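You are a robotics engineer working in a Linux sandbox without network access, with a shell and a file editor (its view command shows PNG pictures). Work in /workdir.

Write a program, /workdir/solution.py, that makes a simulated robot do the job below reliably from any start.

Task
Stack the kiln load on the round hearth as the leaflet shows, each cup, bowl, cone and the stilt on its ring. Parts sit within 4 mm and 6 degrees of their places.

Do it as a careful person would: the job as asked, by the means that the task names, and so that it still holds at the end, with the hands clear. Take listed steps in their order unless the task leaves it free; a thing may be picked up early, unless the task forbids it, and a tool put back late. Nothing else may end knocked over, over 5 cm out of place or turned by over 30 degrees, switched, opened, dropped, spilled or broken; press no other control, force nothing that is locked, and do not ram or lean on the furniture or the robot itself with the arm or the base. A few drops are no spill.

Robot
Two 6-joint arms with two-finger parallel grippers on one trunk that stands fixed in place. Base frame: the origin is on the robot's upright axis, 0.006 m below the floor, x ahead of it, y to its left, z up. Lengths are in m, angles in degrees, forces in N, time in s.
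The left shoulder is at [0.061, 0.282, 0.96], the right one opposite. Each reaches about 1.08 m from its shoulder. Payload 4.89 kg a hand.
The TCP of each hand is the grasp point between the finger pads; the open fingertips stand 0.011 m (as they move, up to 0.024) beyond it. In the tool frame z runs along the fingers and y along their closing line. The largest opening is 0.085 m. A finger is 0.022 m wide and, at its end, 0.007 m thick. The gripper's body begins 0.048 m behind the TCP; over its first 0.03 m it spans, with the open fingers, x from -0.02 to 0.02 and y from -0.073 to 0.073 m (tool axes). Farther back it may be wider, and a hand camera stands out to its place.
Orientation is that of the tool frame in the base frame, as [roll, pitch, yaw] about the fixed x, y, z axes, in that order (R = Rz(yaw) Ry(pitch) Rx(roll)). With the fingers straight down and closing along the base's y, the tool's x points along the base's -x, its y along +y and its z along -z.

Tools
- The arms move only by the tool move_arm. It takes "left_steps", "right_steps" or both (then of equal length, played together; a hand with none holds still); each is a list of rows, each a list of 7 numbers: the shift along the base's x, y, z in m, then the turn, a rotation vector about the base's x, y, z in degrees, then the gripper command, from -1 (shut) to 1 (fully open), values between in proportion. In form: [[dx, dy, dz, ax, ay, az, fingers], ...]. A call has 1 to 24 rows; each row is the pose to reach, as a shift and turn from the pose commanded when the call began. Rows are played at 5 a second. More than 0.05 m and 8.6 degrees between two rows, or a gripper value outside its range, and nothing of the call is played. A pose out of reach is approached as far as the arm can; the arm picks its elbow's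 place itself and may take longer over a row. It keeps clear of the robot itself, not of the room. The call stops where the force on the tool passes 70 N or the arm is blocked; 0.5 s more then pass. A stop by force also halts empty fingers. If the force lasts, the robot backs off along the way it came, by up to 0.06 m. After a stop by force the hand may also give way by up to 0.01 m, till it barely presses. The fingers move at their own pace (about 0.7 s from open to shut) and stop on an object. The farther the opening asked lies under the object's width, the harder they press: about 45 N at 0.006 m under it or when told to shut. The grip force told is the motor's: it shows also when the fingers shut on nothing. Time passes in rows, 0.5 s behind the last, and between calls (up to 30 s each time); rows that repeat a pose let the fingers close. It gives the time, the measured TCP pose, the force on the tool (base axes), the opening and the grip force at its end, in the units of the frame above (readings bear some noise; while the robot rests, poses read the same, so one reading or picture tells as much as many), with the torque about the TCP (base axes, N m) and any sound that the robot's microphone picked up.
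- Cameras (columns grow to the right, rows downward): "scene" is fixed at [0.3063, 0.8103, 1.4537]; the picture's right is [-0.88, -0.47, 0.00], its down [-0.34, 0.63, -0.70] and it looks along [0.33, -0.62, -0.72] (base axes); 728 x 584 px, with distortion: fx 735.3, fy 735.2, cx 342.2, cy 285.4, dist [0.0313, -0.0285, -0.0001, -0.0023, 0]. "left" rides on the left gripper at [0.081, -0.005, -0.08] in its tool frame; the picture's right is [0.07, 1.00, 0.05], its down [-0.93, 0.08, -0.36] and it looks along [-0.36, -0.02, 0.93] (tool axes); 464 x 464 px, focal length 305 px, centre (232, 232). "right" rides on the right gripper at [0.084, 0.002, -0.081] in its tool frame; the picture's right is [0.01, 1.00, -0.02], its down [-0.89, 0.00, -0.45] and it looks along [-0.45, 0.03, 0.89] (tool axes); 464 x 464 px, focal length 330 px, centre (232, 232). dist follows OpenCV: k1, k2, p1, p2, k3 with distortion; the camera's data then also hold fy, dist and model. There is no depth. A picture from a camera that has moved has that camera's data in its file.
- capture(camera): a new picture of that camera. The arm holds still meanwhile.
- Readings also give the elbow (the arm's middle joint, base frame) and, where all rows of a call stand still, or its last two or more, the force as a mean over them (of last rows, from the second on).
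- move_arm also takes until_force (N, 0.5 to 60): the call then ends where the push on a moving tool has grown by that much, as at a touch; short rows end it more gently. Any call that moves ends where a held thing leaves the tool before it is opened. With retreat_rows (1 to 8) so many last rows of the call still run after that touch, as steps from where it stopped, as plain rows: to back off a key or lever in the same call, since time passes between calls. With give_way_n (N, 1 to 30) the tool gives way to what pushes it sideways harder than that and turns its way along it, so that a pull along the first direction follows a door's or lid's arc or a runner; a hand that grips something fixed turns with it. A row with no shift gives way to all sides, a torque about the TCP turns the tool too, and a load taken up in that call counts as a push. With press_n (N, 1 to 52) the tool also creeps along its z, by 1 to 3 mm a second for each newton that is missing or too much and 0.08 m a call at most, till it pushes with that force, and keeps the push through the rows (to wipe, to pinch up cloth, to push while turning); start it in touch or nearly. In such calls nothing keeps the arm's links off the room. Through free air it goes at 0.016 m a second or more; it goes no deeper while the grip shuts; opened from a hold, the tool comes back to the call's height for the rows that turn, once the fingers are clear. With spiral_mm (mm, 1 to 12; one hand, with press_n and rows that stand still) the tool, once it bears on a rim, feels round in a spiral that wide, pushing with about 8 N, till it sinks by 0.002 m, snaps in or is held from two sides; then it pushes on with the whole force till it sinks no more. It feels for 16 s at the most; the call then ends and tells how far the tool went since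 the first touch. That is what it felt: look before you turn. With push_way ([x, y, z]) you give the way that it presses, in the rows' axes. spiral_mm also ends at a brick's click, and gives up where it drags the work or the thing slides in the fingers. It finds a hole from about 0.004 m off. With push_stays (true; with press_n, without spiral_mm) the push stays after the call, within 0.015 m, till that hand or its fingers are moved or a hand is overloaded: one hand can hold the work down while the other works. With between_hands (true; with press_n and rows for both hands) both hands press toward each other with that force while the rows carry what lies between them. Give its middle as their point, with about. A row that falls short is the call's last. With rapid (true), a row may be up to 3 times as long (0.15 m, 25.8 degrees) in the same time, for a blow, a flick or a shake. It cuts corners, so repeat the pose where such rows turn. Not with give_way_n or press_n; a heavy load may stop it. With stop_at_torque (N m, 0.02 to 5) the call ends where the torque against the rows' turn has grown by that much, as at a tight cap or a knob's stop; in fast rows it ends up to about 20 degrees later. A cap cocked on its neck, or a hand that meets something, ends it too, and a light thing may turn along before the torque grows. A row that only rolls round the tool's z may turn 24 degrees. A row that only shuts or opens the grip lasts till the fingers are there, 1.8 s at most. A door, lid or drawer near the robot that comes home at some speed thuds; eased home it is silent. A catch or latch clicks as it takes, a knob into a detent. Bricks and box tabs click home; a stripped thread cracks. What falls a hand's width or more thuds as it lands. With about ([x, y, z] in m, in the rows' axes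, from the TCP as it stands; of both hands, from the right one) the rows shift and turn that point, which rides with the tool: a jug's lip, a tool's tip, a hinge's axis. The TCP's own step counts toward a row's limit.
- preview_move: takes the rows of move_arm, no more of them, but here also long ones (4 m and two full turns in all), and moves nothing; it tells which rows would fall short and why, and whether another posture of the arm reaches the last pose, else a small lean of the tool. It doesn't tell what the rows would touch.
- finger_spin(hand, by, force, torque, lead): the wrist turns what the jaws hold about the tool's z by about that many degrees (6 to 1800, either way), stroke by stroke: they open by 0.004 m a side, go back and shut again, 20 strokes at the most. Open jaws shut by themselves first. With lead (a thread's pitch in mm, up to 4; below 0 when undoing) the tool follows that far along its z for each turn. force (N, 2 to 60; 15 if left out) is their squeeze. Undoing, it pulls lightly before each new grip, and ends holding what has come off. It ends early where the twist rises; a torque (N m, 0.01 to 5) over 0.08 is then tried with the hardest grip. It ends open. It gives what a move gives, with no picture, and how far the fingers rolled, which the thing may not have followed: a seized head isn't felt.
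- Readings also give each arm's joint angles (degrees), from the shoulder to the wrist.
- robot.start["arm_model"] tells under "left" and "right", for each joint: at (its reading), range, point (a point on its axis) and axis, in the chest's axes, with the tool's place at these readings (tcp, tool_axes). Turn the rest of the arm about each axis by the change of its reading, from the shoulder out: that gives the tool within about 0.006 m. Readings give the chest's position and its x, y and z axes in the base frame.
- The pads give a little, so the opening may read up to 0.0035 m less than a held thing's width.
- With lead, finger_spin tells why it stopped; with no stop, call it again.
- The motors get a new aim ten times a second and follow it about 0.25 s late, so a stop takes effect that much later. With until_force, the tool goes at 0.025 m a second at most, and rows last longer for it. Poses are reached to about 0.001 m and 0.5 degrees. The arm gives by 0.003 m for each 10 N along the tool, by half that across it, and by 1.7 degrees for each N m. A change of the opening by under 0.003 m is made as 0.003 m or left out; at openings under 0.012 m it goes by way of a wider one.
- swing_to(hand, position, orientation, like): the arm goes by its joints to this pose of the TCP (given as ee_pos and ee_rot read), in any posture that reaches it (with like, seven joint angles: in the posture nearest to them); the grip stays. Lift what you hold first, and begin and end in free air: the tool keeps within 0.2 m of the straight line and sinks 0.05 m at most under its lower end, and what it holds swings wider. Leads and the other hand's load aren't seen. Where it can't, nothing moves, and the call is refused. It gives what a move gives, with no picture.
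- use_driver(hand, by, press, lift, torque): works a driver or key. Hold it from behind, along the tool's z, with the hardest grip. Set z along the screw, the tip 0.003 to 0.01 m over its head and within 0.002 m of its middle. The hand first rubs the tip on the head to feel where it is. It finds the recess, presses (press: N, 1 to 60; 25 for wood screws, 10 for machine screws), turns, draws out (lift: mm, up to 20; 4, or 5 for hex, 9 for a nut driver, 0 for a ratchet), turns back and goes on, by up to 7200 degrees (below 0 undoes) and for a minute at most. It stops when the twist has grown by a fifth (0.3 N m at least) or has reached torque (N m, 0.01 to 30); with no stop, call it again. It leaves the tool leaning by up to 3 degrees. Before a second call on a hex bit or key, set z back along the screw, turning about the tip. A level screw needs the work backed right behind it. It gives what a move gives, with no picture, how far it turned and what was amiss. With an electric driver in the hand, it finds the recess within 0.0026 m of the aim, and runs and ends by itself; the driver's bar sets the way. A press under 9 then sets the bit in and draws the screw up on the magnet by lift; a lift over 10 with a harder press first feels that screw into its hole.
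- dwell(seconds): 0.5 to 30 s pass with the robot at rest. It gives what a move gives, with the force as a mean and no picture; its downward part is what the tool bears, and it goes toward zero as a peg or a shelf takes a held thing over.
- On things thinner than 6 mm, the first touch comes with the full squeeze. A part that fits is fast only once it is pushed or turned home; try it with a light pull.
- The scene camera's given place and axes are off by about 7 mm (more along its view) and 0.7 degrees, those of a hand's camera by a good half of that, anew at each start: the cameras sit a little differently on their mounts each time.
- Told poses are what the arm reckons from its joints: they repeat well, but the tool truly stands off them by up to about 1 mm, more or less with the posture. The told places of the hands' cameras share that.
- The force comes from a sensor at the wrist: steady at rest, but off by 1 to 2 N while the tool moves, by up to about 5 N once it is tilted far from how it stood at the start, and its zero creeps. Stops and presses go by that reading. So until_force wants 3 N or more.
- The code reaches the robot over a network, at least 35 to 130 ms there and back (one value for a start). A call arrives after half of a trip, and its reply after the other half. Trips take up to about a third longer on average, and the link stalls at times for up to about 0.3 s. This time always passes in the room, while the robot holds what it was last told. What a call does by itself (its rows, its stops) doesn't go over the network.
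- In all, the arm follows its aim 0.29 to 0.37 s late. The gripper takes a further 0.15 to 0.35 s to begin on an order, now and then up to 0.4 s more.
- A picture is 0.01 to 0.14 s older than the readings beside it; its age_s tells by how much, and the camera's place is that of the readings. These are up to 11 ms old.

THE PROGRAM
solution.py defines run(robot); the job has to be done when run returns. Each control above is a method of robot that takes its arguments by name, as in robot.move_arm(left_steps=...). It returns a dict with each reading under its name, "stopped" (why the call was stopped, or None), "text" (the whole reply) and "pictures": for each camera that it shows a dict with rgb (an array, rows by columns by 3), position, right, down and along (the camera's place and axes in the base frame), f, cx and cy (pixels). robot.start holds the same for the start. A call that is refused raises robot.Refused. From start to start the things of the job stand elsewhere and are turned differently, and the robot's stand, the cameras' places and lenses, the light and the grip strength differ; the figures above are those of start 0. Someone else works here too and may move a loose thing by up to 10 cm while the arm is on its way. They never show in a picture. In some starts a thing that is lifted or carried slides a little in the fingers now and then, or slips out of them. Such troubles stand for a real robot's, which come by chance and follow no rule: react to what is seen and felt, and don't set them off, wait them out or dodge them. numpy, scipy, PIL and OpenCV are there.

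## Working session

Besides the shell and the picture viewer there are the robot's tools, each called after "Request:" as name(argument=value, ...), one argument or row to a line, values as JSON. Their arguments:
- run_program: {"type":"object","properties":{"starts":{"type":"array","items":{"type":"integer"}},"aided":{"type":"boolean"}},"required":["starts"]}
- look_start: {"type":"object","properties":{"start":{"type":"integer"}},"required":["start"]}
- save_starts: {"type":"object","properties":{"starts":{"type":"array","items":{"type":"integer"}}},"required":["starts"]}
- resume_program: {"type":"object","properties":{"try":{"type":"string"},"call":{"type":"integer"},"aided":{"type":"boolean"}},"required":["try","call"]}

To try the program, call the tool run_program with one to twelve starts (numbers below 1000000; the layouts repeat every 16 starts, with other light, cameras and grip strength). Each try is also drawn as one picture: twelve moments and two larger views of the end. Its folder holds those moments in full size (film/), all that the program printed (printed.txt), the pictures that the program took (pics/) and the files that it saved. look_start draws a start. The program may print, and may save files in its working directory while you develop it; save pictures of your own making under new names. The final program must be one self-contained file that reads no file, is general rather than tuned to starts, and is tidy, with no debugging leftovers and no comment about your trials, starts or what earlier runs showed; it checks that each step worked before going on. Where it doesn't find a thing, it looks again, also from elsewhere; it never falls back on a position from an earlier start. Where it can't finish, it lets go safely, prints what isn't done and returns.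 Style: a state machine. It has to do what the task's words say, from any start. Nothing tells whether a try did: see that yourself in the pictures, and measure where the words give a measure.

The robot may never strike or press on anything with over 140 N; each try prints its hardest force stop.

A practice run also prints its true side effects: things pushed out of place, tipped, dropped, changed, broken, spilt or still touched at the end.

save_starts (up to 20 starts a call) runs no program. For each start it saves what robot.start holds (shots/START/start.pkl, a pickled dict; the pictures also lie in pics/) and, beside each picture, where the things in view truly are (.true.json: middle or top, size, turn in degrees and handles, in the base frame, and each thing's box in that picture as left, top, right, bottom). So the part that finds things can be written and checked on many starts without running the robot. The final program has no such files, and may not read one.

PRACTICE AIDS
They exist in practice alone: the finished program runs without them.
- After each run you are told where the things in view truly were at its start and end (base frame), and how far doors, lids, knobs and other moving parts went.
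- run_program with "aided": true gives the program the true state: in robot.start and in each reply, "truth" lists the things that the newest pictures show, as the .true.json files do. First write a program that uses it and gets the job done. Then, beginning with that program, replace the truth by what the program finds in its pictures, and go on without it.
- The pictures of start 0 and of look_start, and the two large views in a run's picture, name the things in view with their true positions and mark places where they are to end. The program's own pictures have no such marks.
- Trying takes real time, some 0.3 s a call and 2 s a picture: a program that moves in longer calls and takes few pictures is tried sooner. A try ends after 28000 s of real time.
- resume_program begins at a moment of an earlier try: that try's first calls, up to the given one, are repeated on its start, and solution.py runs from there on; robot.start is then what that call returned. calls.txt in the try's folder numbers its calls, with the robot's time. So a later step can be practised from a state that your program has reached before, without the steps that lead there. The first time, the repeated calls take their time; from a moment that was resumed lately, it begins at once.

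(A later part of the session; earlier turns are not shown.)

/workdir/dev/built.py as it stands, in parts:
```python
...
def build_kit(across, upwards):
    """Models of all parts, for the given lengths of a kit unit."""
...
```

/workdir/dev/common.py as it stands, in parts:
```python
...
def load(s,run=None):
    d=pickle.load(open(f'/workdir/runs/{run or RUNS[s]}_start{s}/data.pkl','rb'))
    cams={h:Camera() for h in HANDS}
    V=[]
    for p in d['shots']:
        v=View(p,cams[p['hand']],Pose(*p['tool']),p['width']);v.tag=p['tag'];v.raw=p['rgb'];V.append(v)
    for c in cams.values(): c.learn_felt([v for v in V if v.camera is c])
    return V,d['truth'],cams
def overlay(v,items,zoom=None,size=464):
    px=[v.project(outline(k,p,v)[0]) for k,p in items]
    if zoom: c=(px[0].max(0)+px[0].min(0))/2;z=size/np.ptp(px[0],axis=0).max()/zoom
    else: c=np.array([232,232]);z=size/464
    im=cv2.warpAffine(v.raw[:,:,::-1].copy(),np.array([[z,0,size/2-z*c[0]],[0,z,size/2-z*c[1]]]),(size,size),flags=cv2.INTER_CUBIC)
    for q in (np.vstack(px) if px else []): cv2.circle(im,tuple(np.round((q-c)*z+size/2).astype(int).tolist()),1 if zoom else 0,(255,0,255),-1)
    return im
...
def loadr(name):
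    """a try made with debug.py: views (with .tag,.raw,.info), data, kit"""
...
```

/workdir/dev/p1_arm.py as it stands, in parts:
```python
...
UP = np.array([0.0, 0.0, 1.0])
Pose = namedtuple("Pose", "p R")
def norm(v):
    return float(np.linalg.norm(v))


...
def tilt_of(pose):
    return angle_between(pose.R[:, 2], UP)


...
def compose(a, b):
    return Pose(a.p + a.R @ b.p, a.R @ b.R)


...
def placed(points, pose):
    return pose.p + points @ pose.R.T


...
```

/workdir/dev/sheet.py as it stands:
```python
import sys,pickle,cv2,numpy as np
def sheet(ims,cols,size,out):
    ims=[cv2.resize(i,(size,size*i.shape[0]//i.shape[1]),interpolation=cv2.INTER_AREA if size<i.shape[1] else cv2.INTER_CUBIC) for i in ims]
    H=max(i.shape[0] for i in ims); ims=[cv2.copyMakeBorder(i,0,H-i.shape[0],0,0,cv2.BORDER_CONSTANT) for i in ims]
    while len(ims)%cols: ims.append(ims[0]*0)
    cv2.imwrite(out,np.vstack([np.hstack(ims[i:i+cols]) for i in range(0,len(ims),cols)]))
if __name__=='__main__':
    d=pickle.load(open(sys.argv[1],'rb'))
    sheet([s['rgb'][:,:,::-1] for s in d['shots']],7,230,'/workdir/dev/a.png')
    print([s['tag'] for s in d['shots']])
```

```bash
cd /workdir && cat dev/common.py dev/t_w2.py dev/t_mk.py dev/ed.py; cat dev/p2_view.py; ls -la runs/011_start10 | head; grep -n -A14 "INSPECT_LEVEL" runs/011_start10/log.txt | head -36 | cut -c1-200
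```

```text
import sys,pickle,glob,json,time
sys.path.insert(0,'/workdir/dev')
src=''.join(open(f).read() for f in sorted(glob.glob('/workdir/dev/p[0-9]_*.py')))
import os
if open('/workdir/dev/built.py').read()!=src:
    open('/tmp/built%d.py'%os.getpid(),'w').write(src);os.system('mv /tmp/built%d.py /workdir/dev/built.py'%os.getpid())
from built import *
from sheet import sheet
np.set_printoptions(precision=4,suppress=True,linewidth=200)
RUNS={0:'004',**{s:'005' for s in (1,2,3,4,8,10,12,14)}}
def load(s,run=None):
    d=pickle.load(open(f'/workdir/runs/{run or RUNS[s]}_start{s}/data.pkl','rb'))
    cams={h:Camera() for h in HANDS}
    V=[]
    for p in d['shots']:
        v=View(p,cams[p['hand']],Pose(*p['tool']),p['width']);v.tag=p['tag'];v.raw=p['rgb'];V.append(v)
    for c in cams.values(): c.learn_felt([v for v in V if v.camera is c])
    return V,d['truth'],cams
def overlay(v,items,zoom=None,size=464):
    px=[v.project(outline(k,p,v)[0]) for k,p in items]
    if zoom: c=(px[0].max(0)+px[0].min(0))/2;z=size/np.ptp(px[0],axis=0).max()/zoom
    else: c=np.array([232,232]);z=size/464
    im=cv2.warpAffine(v.raw[:,:,::-1].copy(),np.array([[z,0,size/2-z*c[0]],[0,z,size/2-z*c[1]]]),(size,size),flags=cv2.INTER_CUBIC)
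    for q in (np.vstack(px) if px else []): cv2.circle(im,tuple(np.round((q-c)*z+size/2).astype(int).tolist()),1 if zoom else 0,(255,0,255),-1)
    return im
def loadc(s,run=None):
    V,T,cams=load(s,run);c=pickle.load(open(f'/workdir/dev/cal{s}.pkl','rb'))
    for h in HANDS: cams[h].seat=Pose(*c['seat'][h])
    discs=[Pose(*d) for d in c['discs']]
    return V,T,discs,build_kit(c['ac'],c['sz']),discs[1].p[2]-30*c['sz'],c
def feet_of(discs,tz):
    feet=discs[1].p*[1,1,0]+UP*tz+lattice(0.62,0.004);back=np.cross(unit(discs[2].p-discs[0].p),UP)
    feet=feet[np.abs((feet-discs[1].p)@back+.07)<.3]
    for d in discs: feet=feet[apart(feet,d.p)>.08]
    return feet
def loadr(name):
    """a try made with debug.py: views (with .tag,.raw,.info), data, kit"""
    d=pickle.load(open(glob.glob(f'/workdir/runs/{name}/data.pkl')[0],'rb'))
    cams={h:Camera() for h in HANDS}
    for h in HANDS: cams[h].seat=Pose(*d['seat'][h]);cams[h].felt=d['felt'][h]
    V=[]
    for p in d['shots']:
        v=View(p,cams[p['hand']],Pose(*p['tool']),p['width']);v.tag=p['tag'];v.raw=p['rgb'];v.info=p;V.append(v)
    w=d['world'];d['cams']=cams
    return V,d,w and build_kit(w['across'],w['upwards'])
def truths(V):
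    T={}
    for v in V:
        for t in v.info['truth'] or []: T[(t['name'],tuple(np.round(t['centre'],2)))]=t
    return list(T.values())
def groundpic(w):
    g=w.ground;im=np.full(g.distance.shape+(3,),255,np.uint8)
    def px(p): return np.round((p-g.middle)[...,:2]/g.CELL+g.HALF).astype(int)
    q=px(g.standing_room);im[q[:,1],q[:,0]]=(170,220,170)
    im[g.distance<0]=(80,80,200)
    q=px(g.parking_room);im[q[:,1],q[:,0]]=0
    for p in w.loose+w.stacked: cv2.circle(im,tuple(px(p.middle).tolist()),int(p.kind.radius/g.CELL),(200,0,0),1)
    return np.ascontiguousarray(im.transpose(1,0,2)[::-1,::-1])
from common import *
def world_of(name,cache=True):
    V,d,kit=loadr(name)
    for c in d['cams'].values(): c.seat=upright(np.zeros(3))
    hi=[v for v in V if v.tag=='find_discs'];su=[v for v in V if v.tag=='survey']
    row=find_disc_row(hi)
    return World(*calibrate(row,hi+su),hi+su),V,d
if __name__=='__main__':
  for name in sys.argv[1:]:
    t=time.time();w,V,d=world_of(name)
    T=truths(V[:26])
    cup=[x for x in T if 'cup' in x['name']][0]
    print(name,'across %.4f up %.4f (true %.4f) bench %.1f (true %.1f)'%(w.across*1e3,w.upwards*1e3,cup['size'][2]/55.5*1e3,w.bench*1e3,1e3*(cup['centre'][2]-cup['size'][2]/2)),{k.name:n for k,n in w.missing().items()},'%.0fs'%(time.time()-t))
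from t_w2 import *
class FA:
    def __init__(s,h,v):
        s.hand=h;s.mount=compose(inverse(v.tool),v.told)
def cached(s):
    w,arms=pickle.load(open(f'/workdir/dev/w{s}.pkl','rb'));P=Planner(arms);P.world=w;return w,P
if __name__=='__main__':
  import t_mk
  for s in sys.argv[1:]:
    w,V,d=world_of(f'010_start{s}')
    arms={h:t_mk.FA(h,[v for v in V if v.info['hand']==h][0]) for h in HANDS}
    G=[v for v in V if v.tag=='grasp'];C=[v for v in V if v.tag=='choose']
    for pair in list(zip(G[::2],G[1::2]))+list(zip(C,C[1:]))[5:7]:
        w.take_stock(list(pair),True)
    w.survey=[];pickle.dump((w,arms),open(f'w{s}.pkl','wb'))
    print(s,[(p.kind.name,round(tilt_of(p.pose))) for p in w.loose if is_fallen(p.pose)],flush=True)
    del w,V,G,C,d,pair
def sub(f,pairs):
    p=open('/workdir/dev/'+f).read()
    for a,b in pairs:
        assert p.count(a)==1,(f,p.count(a),a)
        p=p.replace(a,b)
    open('/workdir/dev/'+f,'w').write(p)
def cut(f,a,b,new):
    p=open('/workdir/dev/'+f).read()
    i=p.index(a);j=p.index(b,i) if b else len(p)
    open('/workdir/dev/'+f,'w').write(p[:i]+new+p[j:])


# --------------------------------------------------------------------------
# Pictures
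# --------------------------------------------------------------------------

def fingertip_reach(opening):
    """How far the fingertips stand beyond the TCP at an opening."""
    return math.sqrt(0.0575 ** 2 - (opening / 2 - 0.0057) ** 2) - 0.033


def finger_blocks(opening):
    """Each finger as convex blocks, each given by eight corners in the tool frame."""
    half, tip = opening / 2, fingertip_reach(opening)
    knuckle = 0.055 + 0.018 * math.sin(opening / FULL_OPENING * math.pi / 2)
    sections = [(tip, 0.011, half, half + 0.0075),
                (tip - 0.019, 0.011, half, half + 0.009),
                (tip - 0.036, 0.012, half, half + 0.018),
                (tip - 0.050, 0.019, half, half + 0.031),
                (-0.060, 0.020, 0.012, knuckle),
                (-0.085, 0.020, 0.0, knuckle - 0.005)]
    return [np.array([[sign * x, side * y, z] for z, x, inner, outer in pair
                      for y in (inner, outer) for sign in (-1, 1)])
            for side in (-1, 1) for pair in zip(sections, sections[1:])]


def ramp(x, low, high):
    return np.clip((x - low) / (high - low), 0, 1)


def sample(image, pixels):
    """Interpolated values of an image at an array of (column, row) places."""
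    flat = np.zeros((-(-pixels[..., 0].size // 256) * 256 + 256, 2), np.float32)
    flat[:pixels[..., 0].size] = pixels.reshape(-1, 2)
    values = cv2.remap(image, flat.reshape(-1, 256, 2), None, cv2.INTER_LINEAR,
                       borderMode=cv2.BORDER_REPLICATE)
    values = values.reshape(len(flat), -1)[:pixels[..., 0].size]
    return values.reshape(pixels.shape[:-1] + image.shape[2:])


def stamp(mask, pixels, value):
    cv2.fillConvexPoly(mask, cv2.convexHull(pixels.clip(-3000, 3000).astype(np.int32)), value)


def square(size):
    return np.ones((size, size), np.uint8)


class Camera:
    """What is learnt about a hand's camera: its seat on the bracket and its colour cast."""

    def __init__(self):
        self.seat = upright(np.zeros(3))
        self.felt = np.array([-0.2, -0.14])

    def learn_felt(self, views):
        tints = np.vstack([view.tint[::4, ::4].reshape(-1, 2) for view in views])
        green = tints[(tints[:, 0] < -0.05) & (tints[:, 1] < 0.08)]
        if len(green) > 500:
            self.felt = np.median(green, axis=0)


class View:
    """A picture from a hand's camera, with its geometry and maps of what it shows."""

    def __init__(self, picture, camera, tool, opening):
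        self.camera, self.tool = camera, tool
        self.told = Pose(np.array(picture["position"], float),
                         np.column_stack([picture["right"], picture["down"], picture["along"]]))
        self.focal = picture["f"]
        self.centre = np.array([picture["cx"], picture["cy"]]) - 0.5
        self.rgb = cv2.GaussianBlur(np.asarray(picture["rgb"], np.float32), (0, 0), 0.6)
        self.maps = {}
        sight = np.ones(self.rgb.shape[:2], np.uint8)
        for block in finger_blocks(opening):
            if block[:, 2].min() > -0.07:
                stamp(sight, self.project(tool.p + block @ tool.R.T), 0)
        self.sight = cv2.erode(sight, square(7), borderType=cv2.BORDER_CONSTANT, borderValue=0)

    def lightness_over(self, size, smoothing=1):
        """How much lighter each pixel is than its surroundings within a size."""
        level = np.log(cv2.medianBlur(self.rgb[..., 1].copy(), smoothing) + 8)
        return cv2.morphologyEx(level, cv2.MORPH_TOPHAT, square(size))

    def colour(self, name):
        """How well each pixel fits a colour of the kit (0 to 255)."""
        def tan():
            return ramp(warm, 0.12, 0.24) * ramp(warm - cool, 0.18, 0.32) * ramp(warm, 0.9, 0.7)

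        def greenish():
            return ramp(warm, 0.33, 0.22) * ramp(cool, 0.2, 0.1)

        recipes = {
            "blue": lambda: ramp(cool - 0.5 * warm.clip(0), 0.08, 0.2) * ramp(warm, 0.25, 0.15),
            "tan": tan,
            "red": lambda: ramp(warm, 0.5, 0.7) * ramp(warm - cool, 0.45, 0.7),
            "pink": lambda: ramp(warm, 0.3, 0.5) * ramp(warm + cool, 0.42, 0.65),
            "white": lambda: (ramp(warm, 0.03, 0.09) * ramp(cool, -0.08, -0.02)
                              * ramp(warm - cool, 0.45, 0.33) * ramp(green, 110, 150)),
            "green rim": lambda: ramp(self.lightness_over(15), 0.1, 0.25) * greenish(),
            "green lump": lambda: ramp(self.lightness_over(55, 5), 0.1, 0.3) * greenish(),
            "tan lump": lambda: ramp(self.lightness_over(55, 5), 0.1, 0.3) * tan(),
            "felt": lambda: ramp(np.hypot(warm, cool), 0.22, 0.12) * ramp(green, 25, 40),
            "line": lambda: 1.5 * cv2.GaussianBlur(
                ramp(cv2.morphologyEx(green, cv2.MORPH_BLACKHAT, square(5)), 6, 25), (0, 0), 1.2),
        }
        if name not in self.maps:
            warm, cool = np.moveaxis(self.tint - self.camera.felt, 2, 0)
            green = self.rgb[..., 1]
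            self.maps[name] = (255 * recipes[name]().clip(0, 1)).astype(np.uint8)
        return self.maps[name]

    @property
    def tint(self):
        return np.log((self.rgb[..., ::2] + 8) / (self.rgb[..., 1:2] + 8))

    @property
    def edge_field(self):
        """Edge strength and direction, as a vector at twice the gradient's angle."""
        if "edges" not in self.maps:
            level = 22 * np.sqrt(self.rgb + 8)
            dx, dy = (cv2.Sobel(level, cv2.CV_32F, *order) / 4 for order in ((1, 0), (0, 1)))
            field = np.dstack([(dx * dx - dy * dy).sum(axis=2), 2 * (dx * dy).sum(axis=2)])
            power = (dx * dx + dy * dy).sum(axis=2)
            field /= (0.5 * (power + cv2.dilate(power, square(3))) + 200)[..., None]
            self.maps["edges"] = cv2.GaussianBlur(field, (0, 0), 0.8)
        return self.maps["edges"]

    @property
    def eye(self):
        return placed(self.camera.seat.p, self.told)

    @property
    def axes(self):
        return self.told.R @ self.camera.seat.R

    def without(self, bodies):
        """The same picture with some bodies, each given by its corners, blanked out."""
        rest = copy.copy(self)
        free = np.ones_like(self.sight)
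        for corners in bodies:
            if ((corners - self.eye) @ self.axes[:, 2]).min() > 0.01:
                stamp(free, self.project(corners), 0)
        rest.sight = self.sight & cv2.erode(free, square(5))
        return rest

    def project(self, points):
        local = (points - self.eye) @ self.axes
        return self.centre + self.focal * local[..., :2] / np.maximum(local[..., 2:], 0.01)

    def on_level(self, pixels, z):
        """The points at height z that are seen at these pixels."""
        rays = (np.asarray(pixels) - self.centre) / self.focal @ self.axes[:, :2].T + self.axes[:, 2]
        return self.eye + rays * (z - self.eye[2]) / np.minimum(rays[..., 2:], -1e-3)

    def shows(self, pixels):
        return sample(self.sight, pixels) > 0

    def normals(self, points, tangents):
        """Pixels of contour points, and the directions across the contour there."""
        pixels = self.project(points)
        along = unit(self.project(points + 1e-4 * tangents) - pixels)
        return pixels, np.stack([along[..., 1], -along[..., 0]], axis=-1)

    def edges_near(self, pixels, normals, reach, lines=False):
        """Offset and strength of the likeliest edge, or thin dark line, along each normal."""
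        steps = np.arange(-reach - 2, reach + 2.01, 0.5)
        strip = sample(self.rgb, pixels[:, None] + steps[:, None] * normals[:, None])
        if lines:
            grey = strip[..., :2].mean(axis=2)
            response = (grey[:, :-6] + grey[:, 6:]) / 2 - grey[:, 3:-3]
            response -= 0.25 * np.abs(grey[:, :-6] - grey[:, 6:]).clip(20) - 5
        else:
            strip = 22 * np.sqrt(strip + 8)
            response = np.linalg.norm(strip[:, 5:-1] - strip[:, 1:-5], axis=2)
        before, here, after = response[:, :-2], response[:, 1:-1], response[:, 2:]
        steps = steps[4:-4]
        worth = np.where((here >= before) & (here > after), np.sqrt(here.clip(0, 60)), 0)
        pick = np.arange(len(pixels)), (worth / (1 + (steps / reach) ** 2)).argmax(axis=1)
        bend = np.minimum(before[pick] + after[pick] - 2 * here[pick], -1e-6)
        fine = np.clip(0.25 * (before[pick] - after[pick]) / bend, -0.25, 0.25)
        return steps[pick[1]] + fine, worth[pick] ** 2
total 1191220
drwxr-xr-x  4 agent agent       4096 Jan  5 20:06 .
drwxr-xr-x 38 agent agent       4096 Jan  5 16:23 ..
-rw-r--r--  1 agent agent     116254 Jan  1  1970 calls.txt
-rw-r--r--  1 agent agent 1217138793 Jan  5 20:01 data.pkl
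drwxr-xr-x  2 agent agent       4096 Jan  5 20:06 film
-rw-r--r--  1 agent agent    1345884 Jan  1  1970 film.png
-rw-r--r--  1 agent agent     926634 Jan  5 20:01 log.txt
drwxr-xr-x  2 agent agent     135168 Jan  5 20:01 pics
-rw-r--r--  1 agent agent         60 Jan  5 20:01 printed.txt
333: 468.3 INSPECT_LEVEL shelf right slot
334- 472.7       #202 move_arm r 15  [469.8,-640.2,1080.0] F [-0.9, 1.5, 1.1] w 0.0848 0.1
335- 478.0       #203 move_arm l 23  [885.5,-4.8,935.6] F [1.4, -0.1, 0.5] w 0.0852 0.0
336- 478.0     pic 58 #204
337- 478.0     fit drift hearth q1.00 [0.2,-0.2,0.0] [0. 0. 0.]
338- 478.0     look_for inspect_level cone [901.4,-32.9,671.6] q0.73 d[0.7,0.1,0.0] yaw5.0
339- 478.0     look_for inspect_level cup [949.3,-36.2,671.6] q0.58 d[-5.0,1.0,0.0] yaw0.0
340- 478.0    >> LOST cup [949.3,-36.2,697.8]
341- 478.0     look_for inspect_level cup [879.6,8.9,671.6] q0.62 d[4.2,-3.2,0.0] yaw0.0
342- 478.0    >> LOST cup [879.6,8.9,697.8]
343- 478.0     look_for inspect_level cup [874.1,-72.9,671.6] q0.61 d[1.9,3.6,0.0] yaw0.0
344- 478.0    >> LOST cup [874.1,-72.9,697.8]
345- 478.0     look_for inspect_level tall prop [934.8,18.0,671.6] q0.76 d[-0.5,-0.8,0.0] yaw0.0
346- 478.0     look_for inspect_level tall prop [928.6,-86.9,671.6] q0.87 d[-0.0,0.2,0.0] yaw0.0
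347- 478.0     look_for inspect_level tall prop [840.8,-29.3,671.6] q0.73 d[0.5,-0.5,0.0] yaw0.0
--
384: 526.3 INSPECT_LEVEL shelf right slot
385- 534.2       #220 move_arm r 20  [470.2,-639.9,1080.2] F [-0.8, 0.8, 0.9] w 0.0848 0.1
386- 539.5       #221 move_arm l 23  [885.4,-5.1,935.5] F [1.1, -0.2, 0.6] w 0.0852 0.0
387- 539.5     pic 65 #222
388- 539.5     fit drift hearth q1.00 [-0.1,0.0,0.0] [0. 0. 0.]
389- 539.5     look_for inspect_level cone [901.4,-32.9,671.6] q0.83 d[-0.1,0.3,0.0] yaw4.9
390- 539.5     look_for inspect_level cup [948.5,-36.4,671.6] q0.60 d[-3.8,2.1,0.0] yaw0.0
391- 539.5    >> LOST cup [948.5,-36.4,697.8]
392- 539.5     look_for inspect_level cup [879.5,8.7,671.6] q0.60 d[3.7,-3.4,0.0] yaw0.0
393- 539.5    >> LOST cup [879.5,8.7,697.8]
394- 539.5     look_for inspect_level cup [874.1,-73.0,671.6] q0.58 d[-0.0,0.2,0.0] yaw0.0
395- 539.5     look_for inspect_level tall prop [934.8,18.0,671.6] q0.76 d[-0.8,-0.4,0.0] yaw0.0
396- 539.5     look_for inspect_level tall prop [928.6,-86.9,671.6] q0.84 d[-0.1,0.4,0.0] yaw0.0
397- 539.5     look_for inspect_level tall prop [840.8,-29.3,671.6] q0.72 d[0.2,-0.1,0.0] yaw0.0
398- 539.5 SEARCH shelf right slot
--
422: 571.7 INSPECT_LEVEL shelf right slot
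423- 577.3       #233 move_arm l 6  [885.4,-5.1,935.6] F [0.5, -0.4, 0.1] w 0.0852 0.1
424- 577.3     pic 70 #234
425- 577.3     fit drift hearth q1.00 [-0.2,-0.0,0.0] [0. 0. 0.]
```

```bash
cd /workdir/dev && export OMP_NUM_THREADS=1 && python3 - <<'E'
import pickle
d=pickle.load(open('/workdir/runs/011_start10/data.pkl','rb'))
d['shots']=d['shots'][:75]+d['shots'][-50:]
pickle.dump(d,open('/workdir/runs/011_start10/data.pkl','wb'))
E
rm -rf /workdir/runs/011_start10/pics
cat > t_a.py <<'E'
from common import *
V,d,kit=loadr('011_start10')
v=V[58]
print(v.tag,d['world']['across'],d['world']['upwards'],d['world']['hearth'][0],d['world']['bench'])
for t in v.info['truth']: print(t['name'],t['centre'],t['size'],t.get('tilt'))
items=[(kit[n],Pose(*p)) for n,p in v.info['stacked'] if n=='cup']
ims=[overlay(v,[],size=928)]+[overlay(v,[i],1.3) for i in items]
cv2.imwrite('a.png',np.vstack([np.hstack([ims[0],np.vstack(ims[1:3])])]))
E
python3 t_a.py
```

```text
inspect_level 0.000921916487200593 0.0009443598468118745 [ 0.901  -0.033   0.6716] 0.643312822603486
witness cone [0.755, -0.146, 0.664] [0.021, 0.021, 0.04] 0
raw-glazed cup [0.949, -0.036, 0.697] [0.037, 0.035, 0.051] 0
tall kiln prop [0.929, -0.087, 0.712] [0.023, 0.023, 0.08] 0
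raw-glazed cup [0.88, 0.009, 0.697] [0.037, 0.035, 0.051] 0
tall kiln prop [0.935, 0.018, 0.712] [0.023, 0.023, 0.08] 0
raw-glazed cup [0.874, -0.073, 0.697] [0.037, 0.035, 0.051] 0
tall kiln prop [0.841, -0.029, 0.712] [0.023, 0.023, 0.08] 0
kiln shelf [0.972, 0.189, 0.682] [0.155, 0.158, 0.009] 0
witness cone [0.902, -0.033, 0.692] [0.021, 0.021, 0.04] 0
raw-glazed bowl [0.71, 0.227, 0.66] [0.045, 0.043, 0.031] 0
short kiln prop [0.739, 0.307, 0.678] [0.023, 0.023, 0.068] 0
raw-glazed bowl [0.744, -0.398, 0.66] [0.045, 0.043, 0.031] 0
short kiln prop [0.782, 0.288, 0.678] [0.023, 0.023, 0.068] 0
raw-glazed bowl [0.845, -0.388, 0.66] [0.045, 0.043, 0.031] 0
short kiln prop [0.8, -0.358, 0.678] [0.023, 0.023, 0.068] 0
kiln shelf [0.964, -0.279, 0.682] [0.155, 0.158, 0.009] 0
```

View /workdir/dev/a.png

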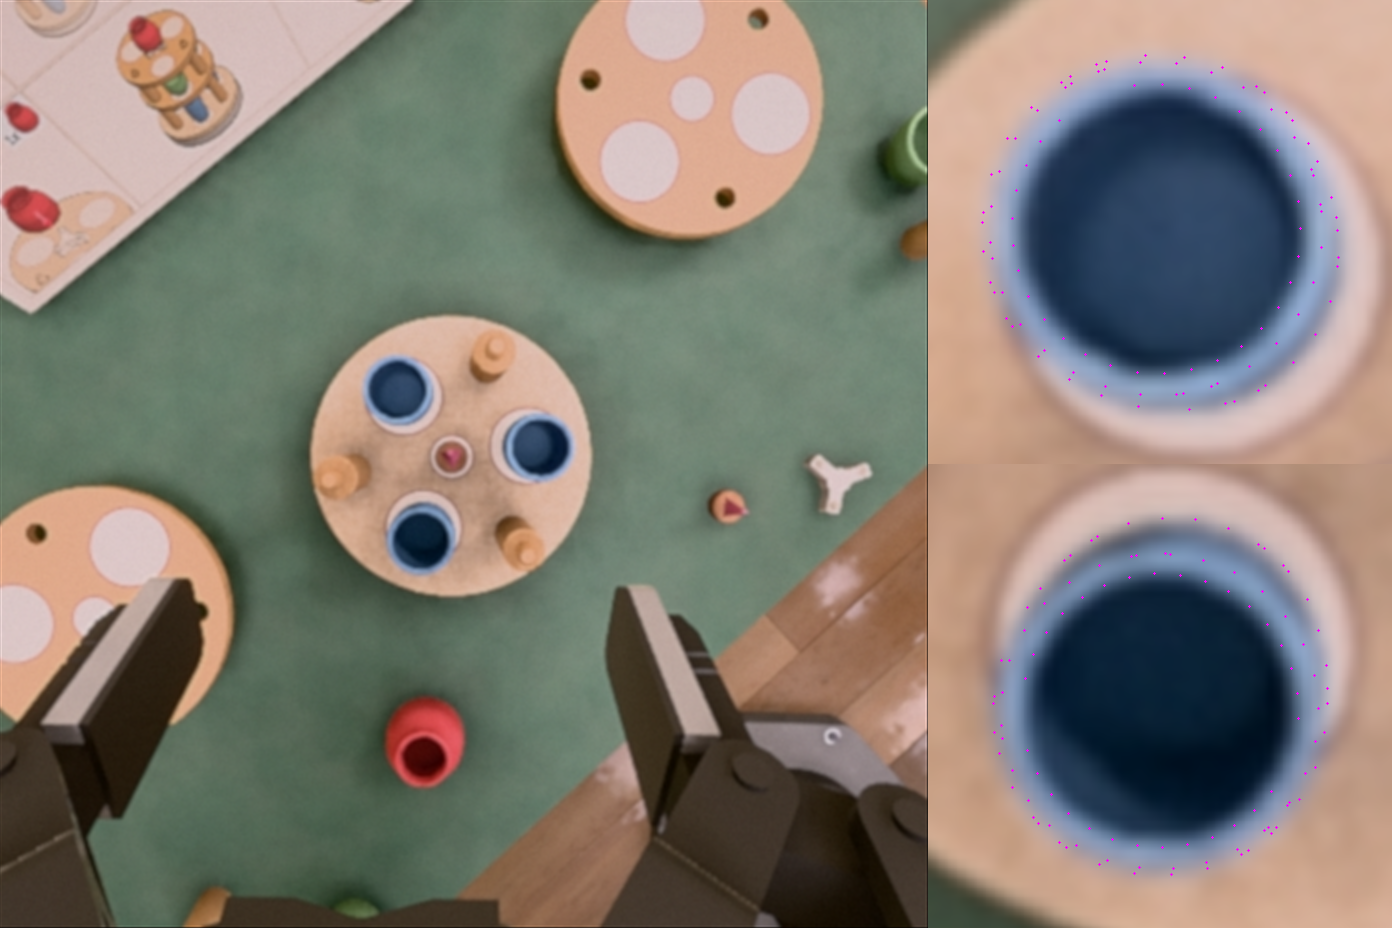

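```bash
cd /workdir/dev && export OMP_NUM_THREADS=1 && ls ../runs && cat > t_slide.py <<'E'
from common import *
for name in sys.argv[1:]:
  for f in sorted(glob.glob(f'/workdir/runs/{name}*/data.pkl')):
    d=pickle.load(open(f,'rb'));w=d['world']
    if not w: continue
    kit=build_kit(w['across'],w['upwards']);out=[]
    for i,p in enumerate(d['shots']):
        if p['tag'] in('set_down','lay_shelf') and p['load'] and p['truth']:
            k=kit[p['load'][0]];T=Pose(*p['tool']);P=compose(T,Pose(*p['load'][1]));m=placed(k.middle if k.name!='shelf' else -UP*k.height/2,P)
            c=[t for t in p['truth'] if k.name.split()[-1] in t['name']]
            if not c: out.append(f'{k.name}?');continue
            t=min(c,key=lambda t:norm(t['centre']-m));e=(t['centre']-m)*1e3
            if norm(e)>40: out.append(f'{k.name}??');continue
            if norm(e)>1.7 or abs(t.get('tilt',0)-tilt_of(P))>1.5: out.append(f'[{i} {k.name} {np.round(e@T.R,1)} tilt {t.get("tilt")} vs {tilt_of(P):.0f}]')
            else: out.append('.')
    print(f.split('/')[-2],' '.join(out))
E
python3 t_slide.py 008 009 011
```

```text
002_start0
004_start0
005_start1
005_start10
005_start12
005_start14
005_start2
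005_start3
005_start4
005_start8
006_start0
006_start14
007_start0
008_start0
009_start1
009_start2
009_start3
009_start4
009_start5
009_start6
009_start7
009_start8
010_start10
010_start11
010_start12
010_start13
010_start15
010_start9
011_start10
011_start11
011_start2
011_start3
011_start5
011_start7
011_start8
011_start9
008_start0 . . . . . . . pot? [60 shelf [-18.4  11.6  27.6] tilt 1 vs 90] shelf?? . . . . . . [89 short prop [ 1.4 -1.5  0.5] tilt 0 vs 0] shelf?? shelf?? stilt? pot?
009_start1 . . . . [49 tall prop [-1.3 -0.2  4.1] tilt 0 vs 0] . . shelf?? shelf?? . [72 cone [-0.7 -0.4  1.6] tilt 0 vs 0] . . . . . . [100 shelf [-4.7 -3.2 33.5] tilt 1 vs 90] shelf?? stilt? pot?
009_start2 pot? . [42 cup [ 1.1 -1.8  0. ] tilt 0 vs 0] .
009_start3 [32 cone [ 3.9 -1.1 -0.4] tilt 0 vs 0] [36 cone [-0.7  0.6  3.9] tilt 0 vs 0] [40 cone [ 4.2  0.6 -0.4] tilt 0 vs 0] [44 cone [-0.2  0.2  3.8] tilt 0 vs 0] [74 cone [ 3.2 -0.7 -0.7] tilt 1 vs 0] [78 cone [-0.6 -0.4  4.1] tilt 0 vs 0] [82 cup [ 1.9  0.2 -0.1] tilt 0 vs 0] [87 cup [ 2.1  0.1 -0.3] tilt 0 vs 0]
009_start4 . . . . . . . [55 shelf [-30.5  11.2  17.7] tilt 0 vs 90] shelf?? [64 cone [ 1.2  0.4 -1.5] tilt 1 vs 0] . . . . [84 short prop [ 0.1 -1.7 -0.9] tilt 1 vs 0] . [92 shelf [-13.6   2.9  36.7] tilt 0 vs 90] shelf?? stilt? pot?
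009_start5 [141 cone [ 1.9  0.4 -1.4] tilt 0 vs 0] [145 cone [-1.4  0.7  4.5] tilt 0 vs 0] . [153 cup [-8.5  0.3  2.9] tilt 0 vs 0] [157 cup [ 1.   1.4 -1. ] tilt 0 vs 0] [161 cup [-4.4 -0.4  3.9] tilt 0 vs 0] . [170 cup [-8.  -0.3  2.3] tilt 0 vs 0]
009_start6 pot? . [36 cone [ 0.4 -0.3  1.7] tilt 1 vs 0] . . . . . [60 tall prop [-1.4 -0.3  1.8] tilt 0 vs 0] . shelf?? shelf?? . . . . . . . shelf?? shelf?? stilt? pot?
009_start7 . . . . . . . shelf?? shelf??
009_start8 [30 cone [ 1.7  0.8 -0.4] tilt 0 vs 0] [34 cup [ 1.8 -0.7  0.6] tilt 0 vs 0] [44 cup [2.7 0.6 0.7] tilt 1 vs 0]
011_start10 . . . . . . . [56 bowl [ 0.8 -1.5  0.7] tilt 1 vs 0] . [80 bowl [-0.1 -0.2 -1.8] tilt 0 vs 0] . . . . shelf?? shelf?? stilt? pot?
011_start11 pot? [40 cone [-1.8 -0.9  2.4] tilt 0 vs 0] [44 cup [-2.4 -1.1  0.1] tilt 0 vs 0] [48 cup [-0.9 -1.7  0.2] tilt 0 vs 1] . . . . . [79 shelf [-19.4 -13.4  16.5] tilt 0 vs 90] shelf?? [84 cone [-1.4 -1.  -0.7] tilt 0 vs 0] [88 bowl [-2.1 -0.8 -0.9] tilt 0 vs 0] . [99 bowl [-1.3 -1.7 -0.3] tilt 0 vs 0] . . . [115 shelf [ 1.1 -8.4 23.5] tilt 1 vs 90] shelf??
011_start2 pot? [36 cone [ 1.  -1.8 -1.2] tilt 0 vs 0] . . . . . . [72 tall prop [ 0.8 -1.5 -1. ] tilt 0 vs 0] [76 tall prop [ 1.4 -1.2 -0.7] tilt 0 vs 0] . . shelf?? shelf?? . . . [105 bowl [-0.4 -1.7 -0.7] tilt 0 vs 0] . . . shelf?? shelf?? stilt? pot?
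011_start3 pot? . . . . . . . shelf?? shelf?? . . . . . . . shelf?? shelf?? stilt? pot?
011_start5 . . . . . . . [54 tall prop [-0.1  1.3 -2.1] tilt 0 vs 0] pot? [62 shelf [-17.5  12.   28.5] tilt 0 vs 90] shelf?? . . . . . . . shelf?? shelf?? stilt? pot?
011_start7 . [32 cup [ 0.4  0.9 -1.9] tilt 0 vs 0] . . . . [52 tall prop [ 0.6 -0.5 -1.5] tilt 1 vs 0] shelf?? shelf?? . [65 bowl [-0.   0.6 -1.7] tilt 0 vs 0] . . . . . [89 stilt [-1.9  2.8 -1.4] tilt 0 vs 0] shelf?? shelf?? [98 stilt [-1.8 -3.2 -1.6] tilt 0 vs 0] pot?
011_start8 . [32 cup [ 0.2 -1.5 -0.8] tilt 1 vs 0] [36 cup [-0.1  0.7 -2. ] tilt 2 vs 0] . . . . shelf?? shelf?? [61 cone [ 0.3 -0.9  1.8] tilt 1 vs 0] . . . . [85 short prop [-1.1  0.7 -1.1] tilt 0 vs 0] . . shelf?? shelf?? stilt? stilt? stilt? stilt?
011_start9 . . . . . . .
```

```bash
cd /workdir && awk '$1>1017 && $1<1236' runs/011_start8/log.txt | cut -c1-260 | grep -v "fit see_load\|newcomers\|listcomp" | head -130
```

```text
1018.2       #403 move_arm r 16  [469.7,-640.4,1080.1] F [0.7, 0.3, -1.1] w 0.0846 0.0
1018.2 CHOOSE 
1018.2   accept shelf over the lower shelf True 0.8mm 0.1deg [846.7,-161.5,886.3]
1018.2   plan stilt [818.5,52.1,713.6] tilt 0 -> [846.7,-161.5,886.3] lean 25 25 cost 1.3
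1018.2 APPROACH stilt right slot
1022.9       #404 move_arm l 19  [659.7,439.6,1074.0] F [0.3, 2.5, -0.9] w 0.0172 0.0
1027.8       #405 swing_to l 0  [660.1,440.3,1074.3] F [0.2, 0.0, 0.0] w 0.0172 0.1
1030.5       #406 move_arm l 10  [470.1,639.6,1079.1] F [-0.3, 1.0, -0.5] w 0.0172 0.1
1036.1       #407 move_arm r 24  [798.3,36.3,802.2] F [0.1, 0.8, 0.2] w 0.0846 0.1
1037.1       #408 move_arm r 1  [798.3,36.2,802.1] F [0.2, 0.8, 0.3] w 0.0846 0.1
1037.1     pic 100 #409
1039.6       #410 move_arm r 4  [797.2,36.0,802.2] F [0.5, 0.9, -0.4] w 0.0211 0.0
1042.2       #411 move_arm r 5 8 [797.2,35.9,763.8] F [-0.5, 0.3, -0.6] w 0.0211 0.2
1042.2     pic 101 #412
1042.2     look_for approach stilt [818.0,51.8,713.6] q0.89 d[-0.1,0.2,0.0] yaw0.0
1044.7       #413 move_arm r 8 6 [797.6,35.8,742.4] F [0.2, 0.3, -0.2] w 0.0211 0.0
1044.7 GRASP stilt right slot
1046.5       #414 move_arm r 2  [797.6,35.7,742.4] F [0.1, 0.3, -0.4] w 0.0097 64.6
1048.6       #415 move_arm r 18  [805.6,15.0,903.8] F [-0.5, 0.4, -0.2] w 0.0 49.9
1048.6    >> stopped in row 8 (right hand): the held thing left the tool; the commanded pose is now the measured one
1048.6 RECOVER stilt right slot
1050.2       #416 move_arm r 2  [805.7,14.6,904.1] F [-0.3, 0.6, -0.3] w 0.016 0.0
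1050.2 SEARCH stilt right slot
1055.4       #417 move_arm r 22  [470.3,-639.2,1079.9] F [0.7, 0.3, -1.6] w 0.016 0.0
1060.4       #418 move_arm l 21  [821.5,30.8,916.3] F [0.2, 0.5, 0.3] w 0.085 0.1
1060.4     pic 102 #419
1062.7       #420 move_arm l 6  [723.3,16.0,916.2] F [0.2, 0.2, -0.4] w 0.085 0.0
1062.7     pic 103 #421
1062.7    >> FOUND stilt [826.1,17.5,730.0] t177
1062.7 CHOOSE 
1062.7   plan stilt [825.8,17.9,737.8] tilt 177 -> [742.7,8.2,730.1] lean 26 65 cost 1.9
1062.7 APPROACH stilt left PARK
1079.5       #422 move_arm l 20  [800.2,13.9,803.9] F [-0.3, 1.1, 0.2] w 0.085 0.1
1079.5     pic 104 #423
1082.4       #424 move_arm l 4  [801.5,14.5,803.6] F [0.2, 0.6, -0.3] w 0.0218 0.0
1084.7       #425 move_arm l 5 8 [801.6,14.4,772.6] F [-0.5, 0.7, 0.3] w 0.0218 0.0
1084.7     pic 105 #426
1084.7     look_for approach stilt [827.4,17.3,737.8] q0.95 d[1.1,-0.1,0.0] yaw0.1
1087.2       #427 move_arm l 8 6 [802.7,13.9,752.6] F [-0.1, 0.8, 0.0] w 0.0218 0.1
1087.2 GRASP stilt left PARK
1089.0       #428 move_arm l 2  [802.6,13.9,752.7] F [-0.3, 0.8, 0.3] w 0.0097 64.8
1094.6       #429 move_arm l 24  [749.0,20.3,832.0] F [1.0, -1.1, 0.9] w 0.0097 64.5
1096.0       #430 move_arm l 3  [751.4,21.4,828.0] F [0.8, -2.0, 0.5] w 0.0097 64.9
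1096.0 SET_DOWN stilt left PARK
1096.0     pic 106 #431
1096.0    >> SLID [-5.3,-0.0,5.1] [ 0.  2. -0.]
1097.8       #432 move_arm l 4  [751.4,22.3,828.2] F [1.2, -1.4, 0.5] w 0.0097 64.7
1100.9       #433 move_arm l 7 7 [752.0,21.4,777.2] F [1.1, -2.0, 0.6] w 0.0097 64.8
1106.5       #434 move_arm l 24 4 [752.5,22.4,755.4] F [1.1, -1.4, 3.6] w 0.0097 64.5
1106.5 RECOVER stilt left PARK
1108.8       #435 move_arm l 8  [752.4,22.2,834.2] F [1.1, -1.9, 0.5] w 0.0097 64.9
1114.4       #436 move_arm l 24  [794.9,13.3,810.8] F [0.1, 1.1, -0.4] w 0.0097 65.2
1115.4       #437 move_arm l 1  [795.0,13.3,810.9] F [0.3, 1.0, -0.2] w 0.0097 64.8
1115.4 SET_DOWN stilt left PARK
1115.4     pic 107 #438
1115.4    >> SLID [2.8,-0.0,-3.1] [ 0.  -1.3  0. ]
1117.2       #439 move_arm l 4  [798.6,13.3,809.8] F [-0.2, 0.9, -0.3] w 0.0097 64.7
1120.0       #440 move_arm l 6 7 [799.5,14.0,767.4] F [-0.2, 0.8, -0.5] w 0.0097 64.8
1124.7       #441 move_arm l 24 4 [799.8,13.4,752.4] F [0.1, 1.2, 0.5] w 0.0097 64.7
1124.7    >> stopped in row 20 (left hand): the force on the tool changed by as much as was asked; the commanded pose now lies on the row's line, as far along as the tool got
1124.7     lowered -0.4
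1126.2       #442 move_arm l 2  [799.8,13.4,752.3] F [0.1, 0.9, -0.5] w 0.0191 0.0
1126.2 CHECK stilt left PARK
1128.2       #443 move_arm l 6  [799.8,13.6,803.3] F [-0.4, 0.6, -0.6] w 0.0191 0.1
1130.6       #444 move_arm l 4  [799.8,13.6,803.3] F [-0.7, 0.7, -0.7] w 0.085 0.0
1130.6     pic 108 #445
1130.6     look_for check stilt [828.5,17.2,737.8] q0.89 d[-3.2,-0.6,0.0] yaw0.3
1130.6    >> LOST stilt [828.8,16.8,730.0]
1130.6 SEARCH stilt left PARK
1135.7       #446 move_arm l 21  [820.1,65.7,916.2] F [-0.3, 0.0, -0.2] w 0.085 0.0
1135.7     pic 109 #447
1137.6       #448 move_arm l 5  [771.1,-16.4,916.6] F [0.2, 0.6, -0.2] w 0.085 0.1
1137.6     pic 110 #449
1137.6    >> FOUND stilt [824.2,16.3,730.0] t179
1137.6 CHOOSE 
1137.6   plan stilt [824.1,16.2,737.7] tilt 179 -> [742.7,-23.8,730.1] lean 26 65 cost 3.1
1137.6 APPROACH stilt left PARK
1155.4       #450 move_arm l 20  [798.2,12.2,802.8] F [0.1, 1.0, -0.1] w 0.085 0.0
1155.4     pic 111 #451
1158.3       #452 move_arm l 4  [799.9,11.7,801.5] F [-0.1, 1.1, -0.1] w 0.0218 0.1
1160.6       #453 move_arm l 5 8 [799.0,11.7,773.0] F [-0.1, 1.1, 0.1] w 0.0218 0.0
1160.6     pic 112 #454
1160.6     look_for approach stilt [825.4,16.1,737.7] q0.99 d[1.3,0.2,0.0] yaw-0.3
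1163.3       #455 move_arm l 9 6 [801.3,13.1,752.1] F [0.0, 1.4, 0.0] w 0.0218 0.2
1163.3 GRASP stilt left PARK
1165.1       #456 move_arm l 2  [801.3,13.1,752.1] F [0.1, 1.1, 0.1] w 0.0097 64.1
1170.7       #457 move_arm l 24  [746.6,-10.9,831.3] F [0.8, -2.0, 0.4] w 0.0097 64.6
1172.1       #458 move_arm l 3  [749.1,-10.9,827.5] F [1.2, -2.3, 0.6] w 0.0097 64.6
1172.1 SET_DOWN stilt left PARK
1172.1     pic 113 #459
1172.1    >> SLID [-4.2,0.0,8.4] [ 0.  10.8 -0. ]
1174.6       #460 move_arm l 8  [748.8,-11.1,827.6] F [1.1, -2.1, 0.5] w 0.0097 64.4
1177.6       #461 move_arm l 7 7 [749.1,-11.2,779.9] F [1.1, -1.7, 0.3] w 0.0097 65.0
1183.3       #462 move_arm l 24 4 [749.3,-10.9,759.2] F [1.0, -1.1, 1.8] w 0.0097 64.5
1183.3    >> stopped in row 24 (left hand): the force on the tool changed by as much as was asked; the commanded pose now lies on the row's line, as far along as the tool got
1183.3     lowered -6.9
1185.0       #463 move_arm l 2  [749.2,-10.9,759.2] F [0.8, -1.6, 0.8] w 0.0191 0.1
1185.0 CHECK stilt left PARK
1186.9       #464 move_arm l 6  [748.9,-11.0,798.6] F [1.4, -1.7, 0.5] w 0.0191 0.0
1189.5       #465 move_arm l 4  [749.0,-11.0,799.4] F [1.4, -2.0, 0.5] w 0.0846 0.1
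1189.5     pic 114 #466
1189.5     look_for check stilt [742.7,-23.8,730.1] q0.88 d[4.0,8.5,0.0] yaw0.9
1189.5    >> LOST stilt [738.8,-30.5,730.1]
1189.5 SEARCH stilt left PARK
1193.3       #467 move_arm l 14  [688.6,27.2,916.3] F [0.1, 0.4, 0.2] w 0.0846 0.1
1193.3     pic 115 #468
1195.4       #469 move_arm l 6  [723.9,-65.6,916.3] F [0.4, 0.4, -0.3] w 0.0846 0.1
1195.4     pic 116 #470
1195.4    >> FOUND stilt [740.1,-25.6,730.7] t90
1195.4 CHOOSE 
1195.4   plan stilt [736.3,-32.4,730.7] tilt 90 -> [738.8,193.5,713.6] lean 25 65 cost 1.2
1195.4 APPROACH stilt left PARK
1209.6       #471 move_arm l 24  [741.9,-29.4,834.2] F [0.3, -0.8, 0.6] w 0.0846 0.2
1212.4       #472 move_arm l 10  [745.1,-15.7,802.8] F [0.2, -0.7, 0.5] w 0.0846 0.0
1212.4     pic 117 #473
1212.4     look_for confirm pot [656.7,-34.6,713.6] q0.77 d[2.6,2.2,0.0] yaw0.0
1214.9       #474 move_arm l 4  [744.8,-15.7,802.7] F [0.6, -0.6, 0.1] w 0.0211 0.0
1216.5       #475 move_arm l 4 8 [744.4,-14.9,790.8] F [-0.2, -1.1, 0.8] w 0.0211 0.0
1216.5     pic 118 #476
1216.5     look_for approach stilt [737.9,-31.6,730.7] q0.79 d[-0.4,-0.2,0.0] yaw-0.2
1219.5       #477 move_arm l 10 6 [745.1,-15.0,763.6] F [0.0, -0.4, 0.5] w 0.0211 0.0
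1219.5 GRASP stilt left PARK
1221.3       #478 move_arm l 2  [745.1,-15.0,763.6] F [0.4, -0.4, 0.7] w 0.0097 64.9
1226.8       #479 move_arm l 24  [722.4,164.4,796.8] F [0.2, 2.5, -1.3] w 0.0097 65.2
1227.8       #480 move_arm l 1  [722.4,164.4,796.8] F [0.4, 2.2, -1.1] w 0.0097 64.5
1227.8 SET_DOWN stilt left PARK
1227.8     pic 119 #481
1227.8    >> SLID [1.3,-0.0,-4.6] [ 0.  -7.6  0. ]
1230.2       #482 move_arm l 7  [722.9,166.0,796.5] F [0.4, 2.7, -1.7] w 0.0097 64.8
1231.4       #483 move_arm l 8 7 [722.7,166.0,793.5] F [0.7, 3.0, -1.3] w 0.0097 64.9
```

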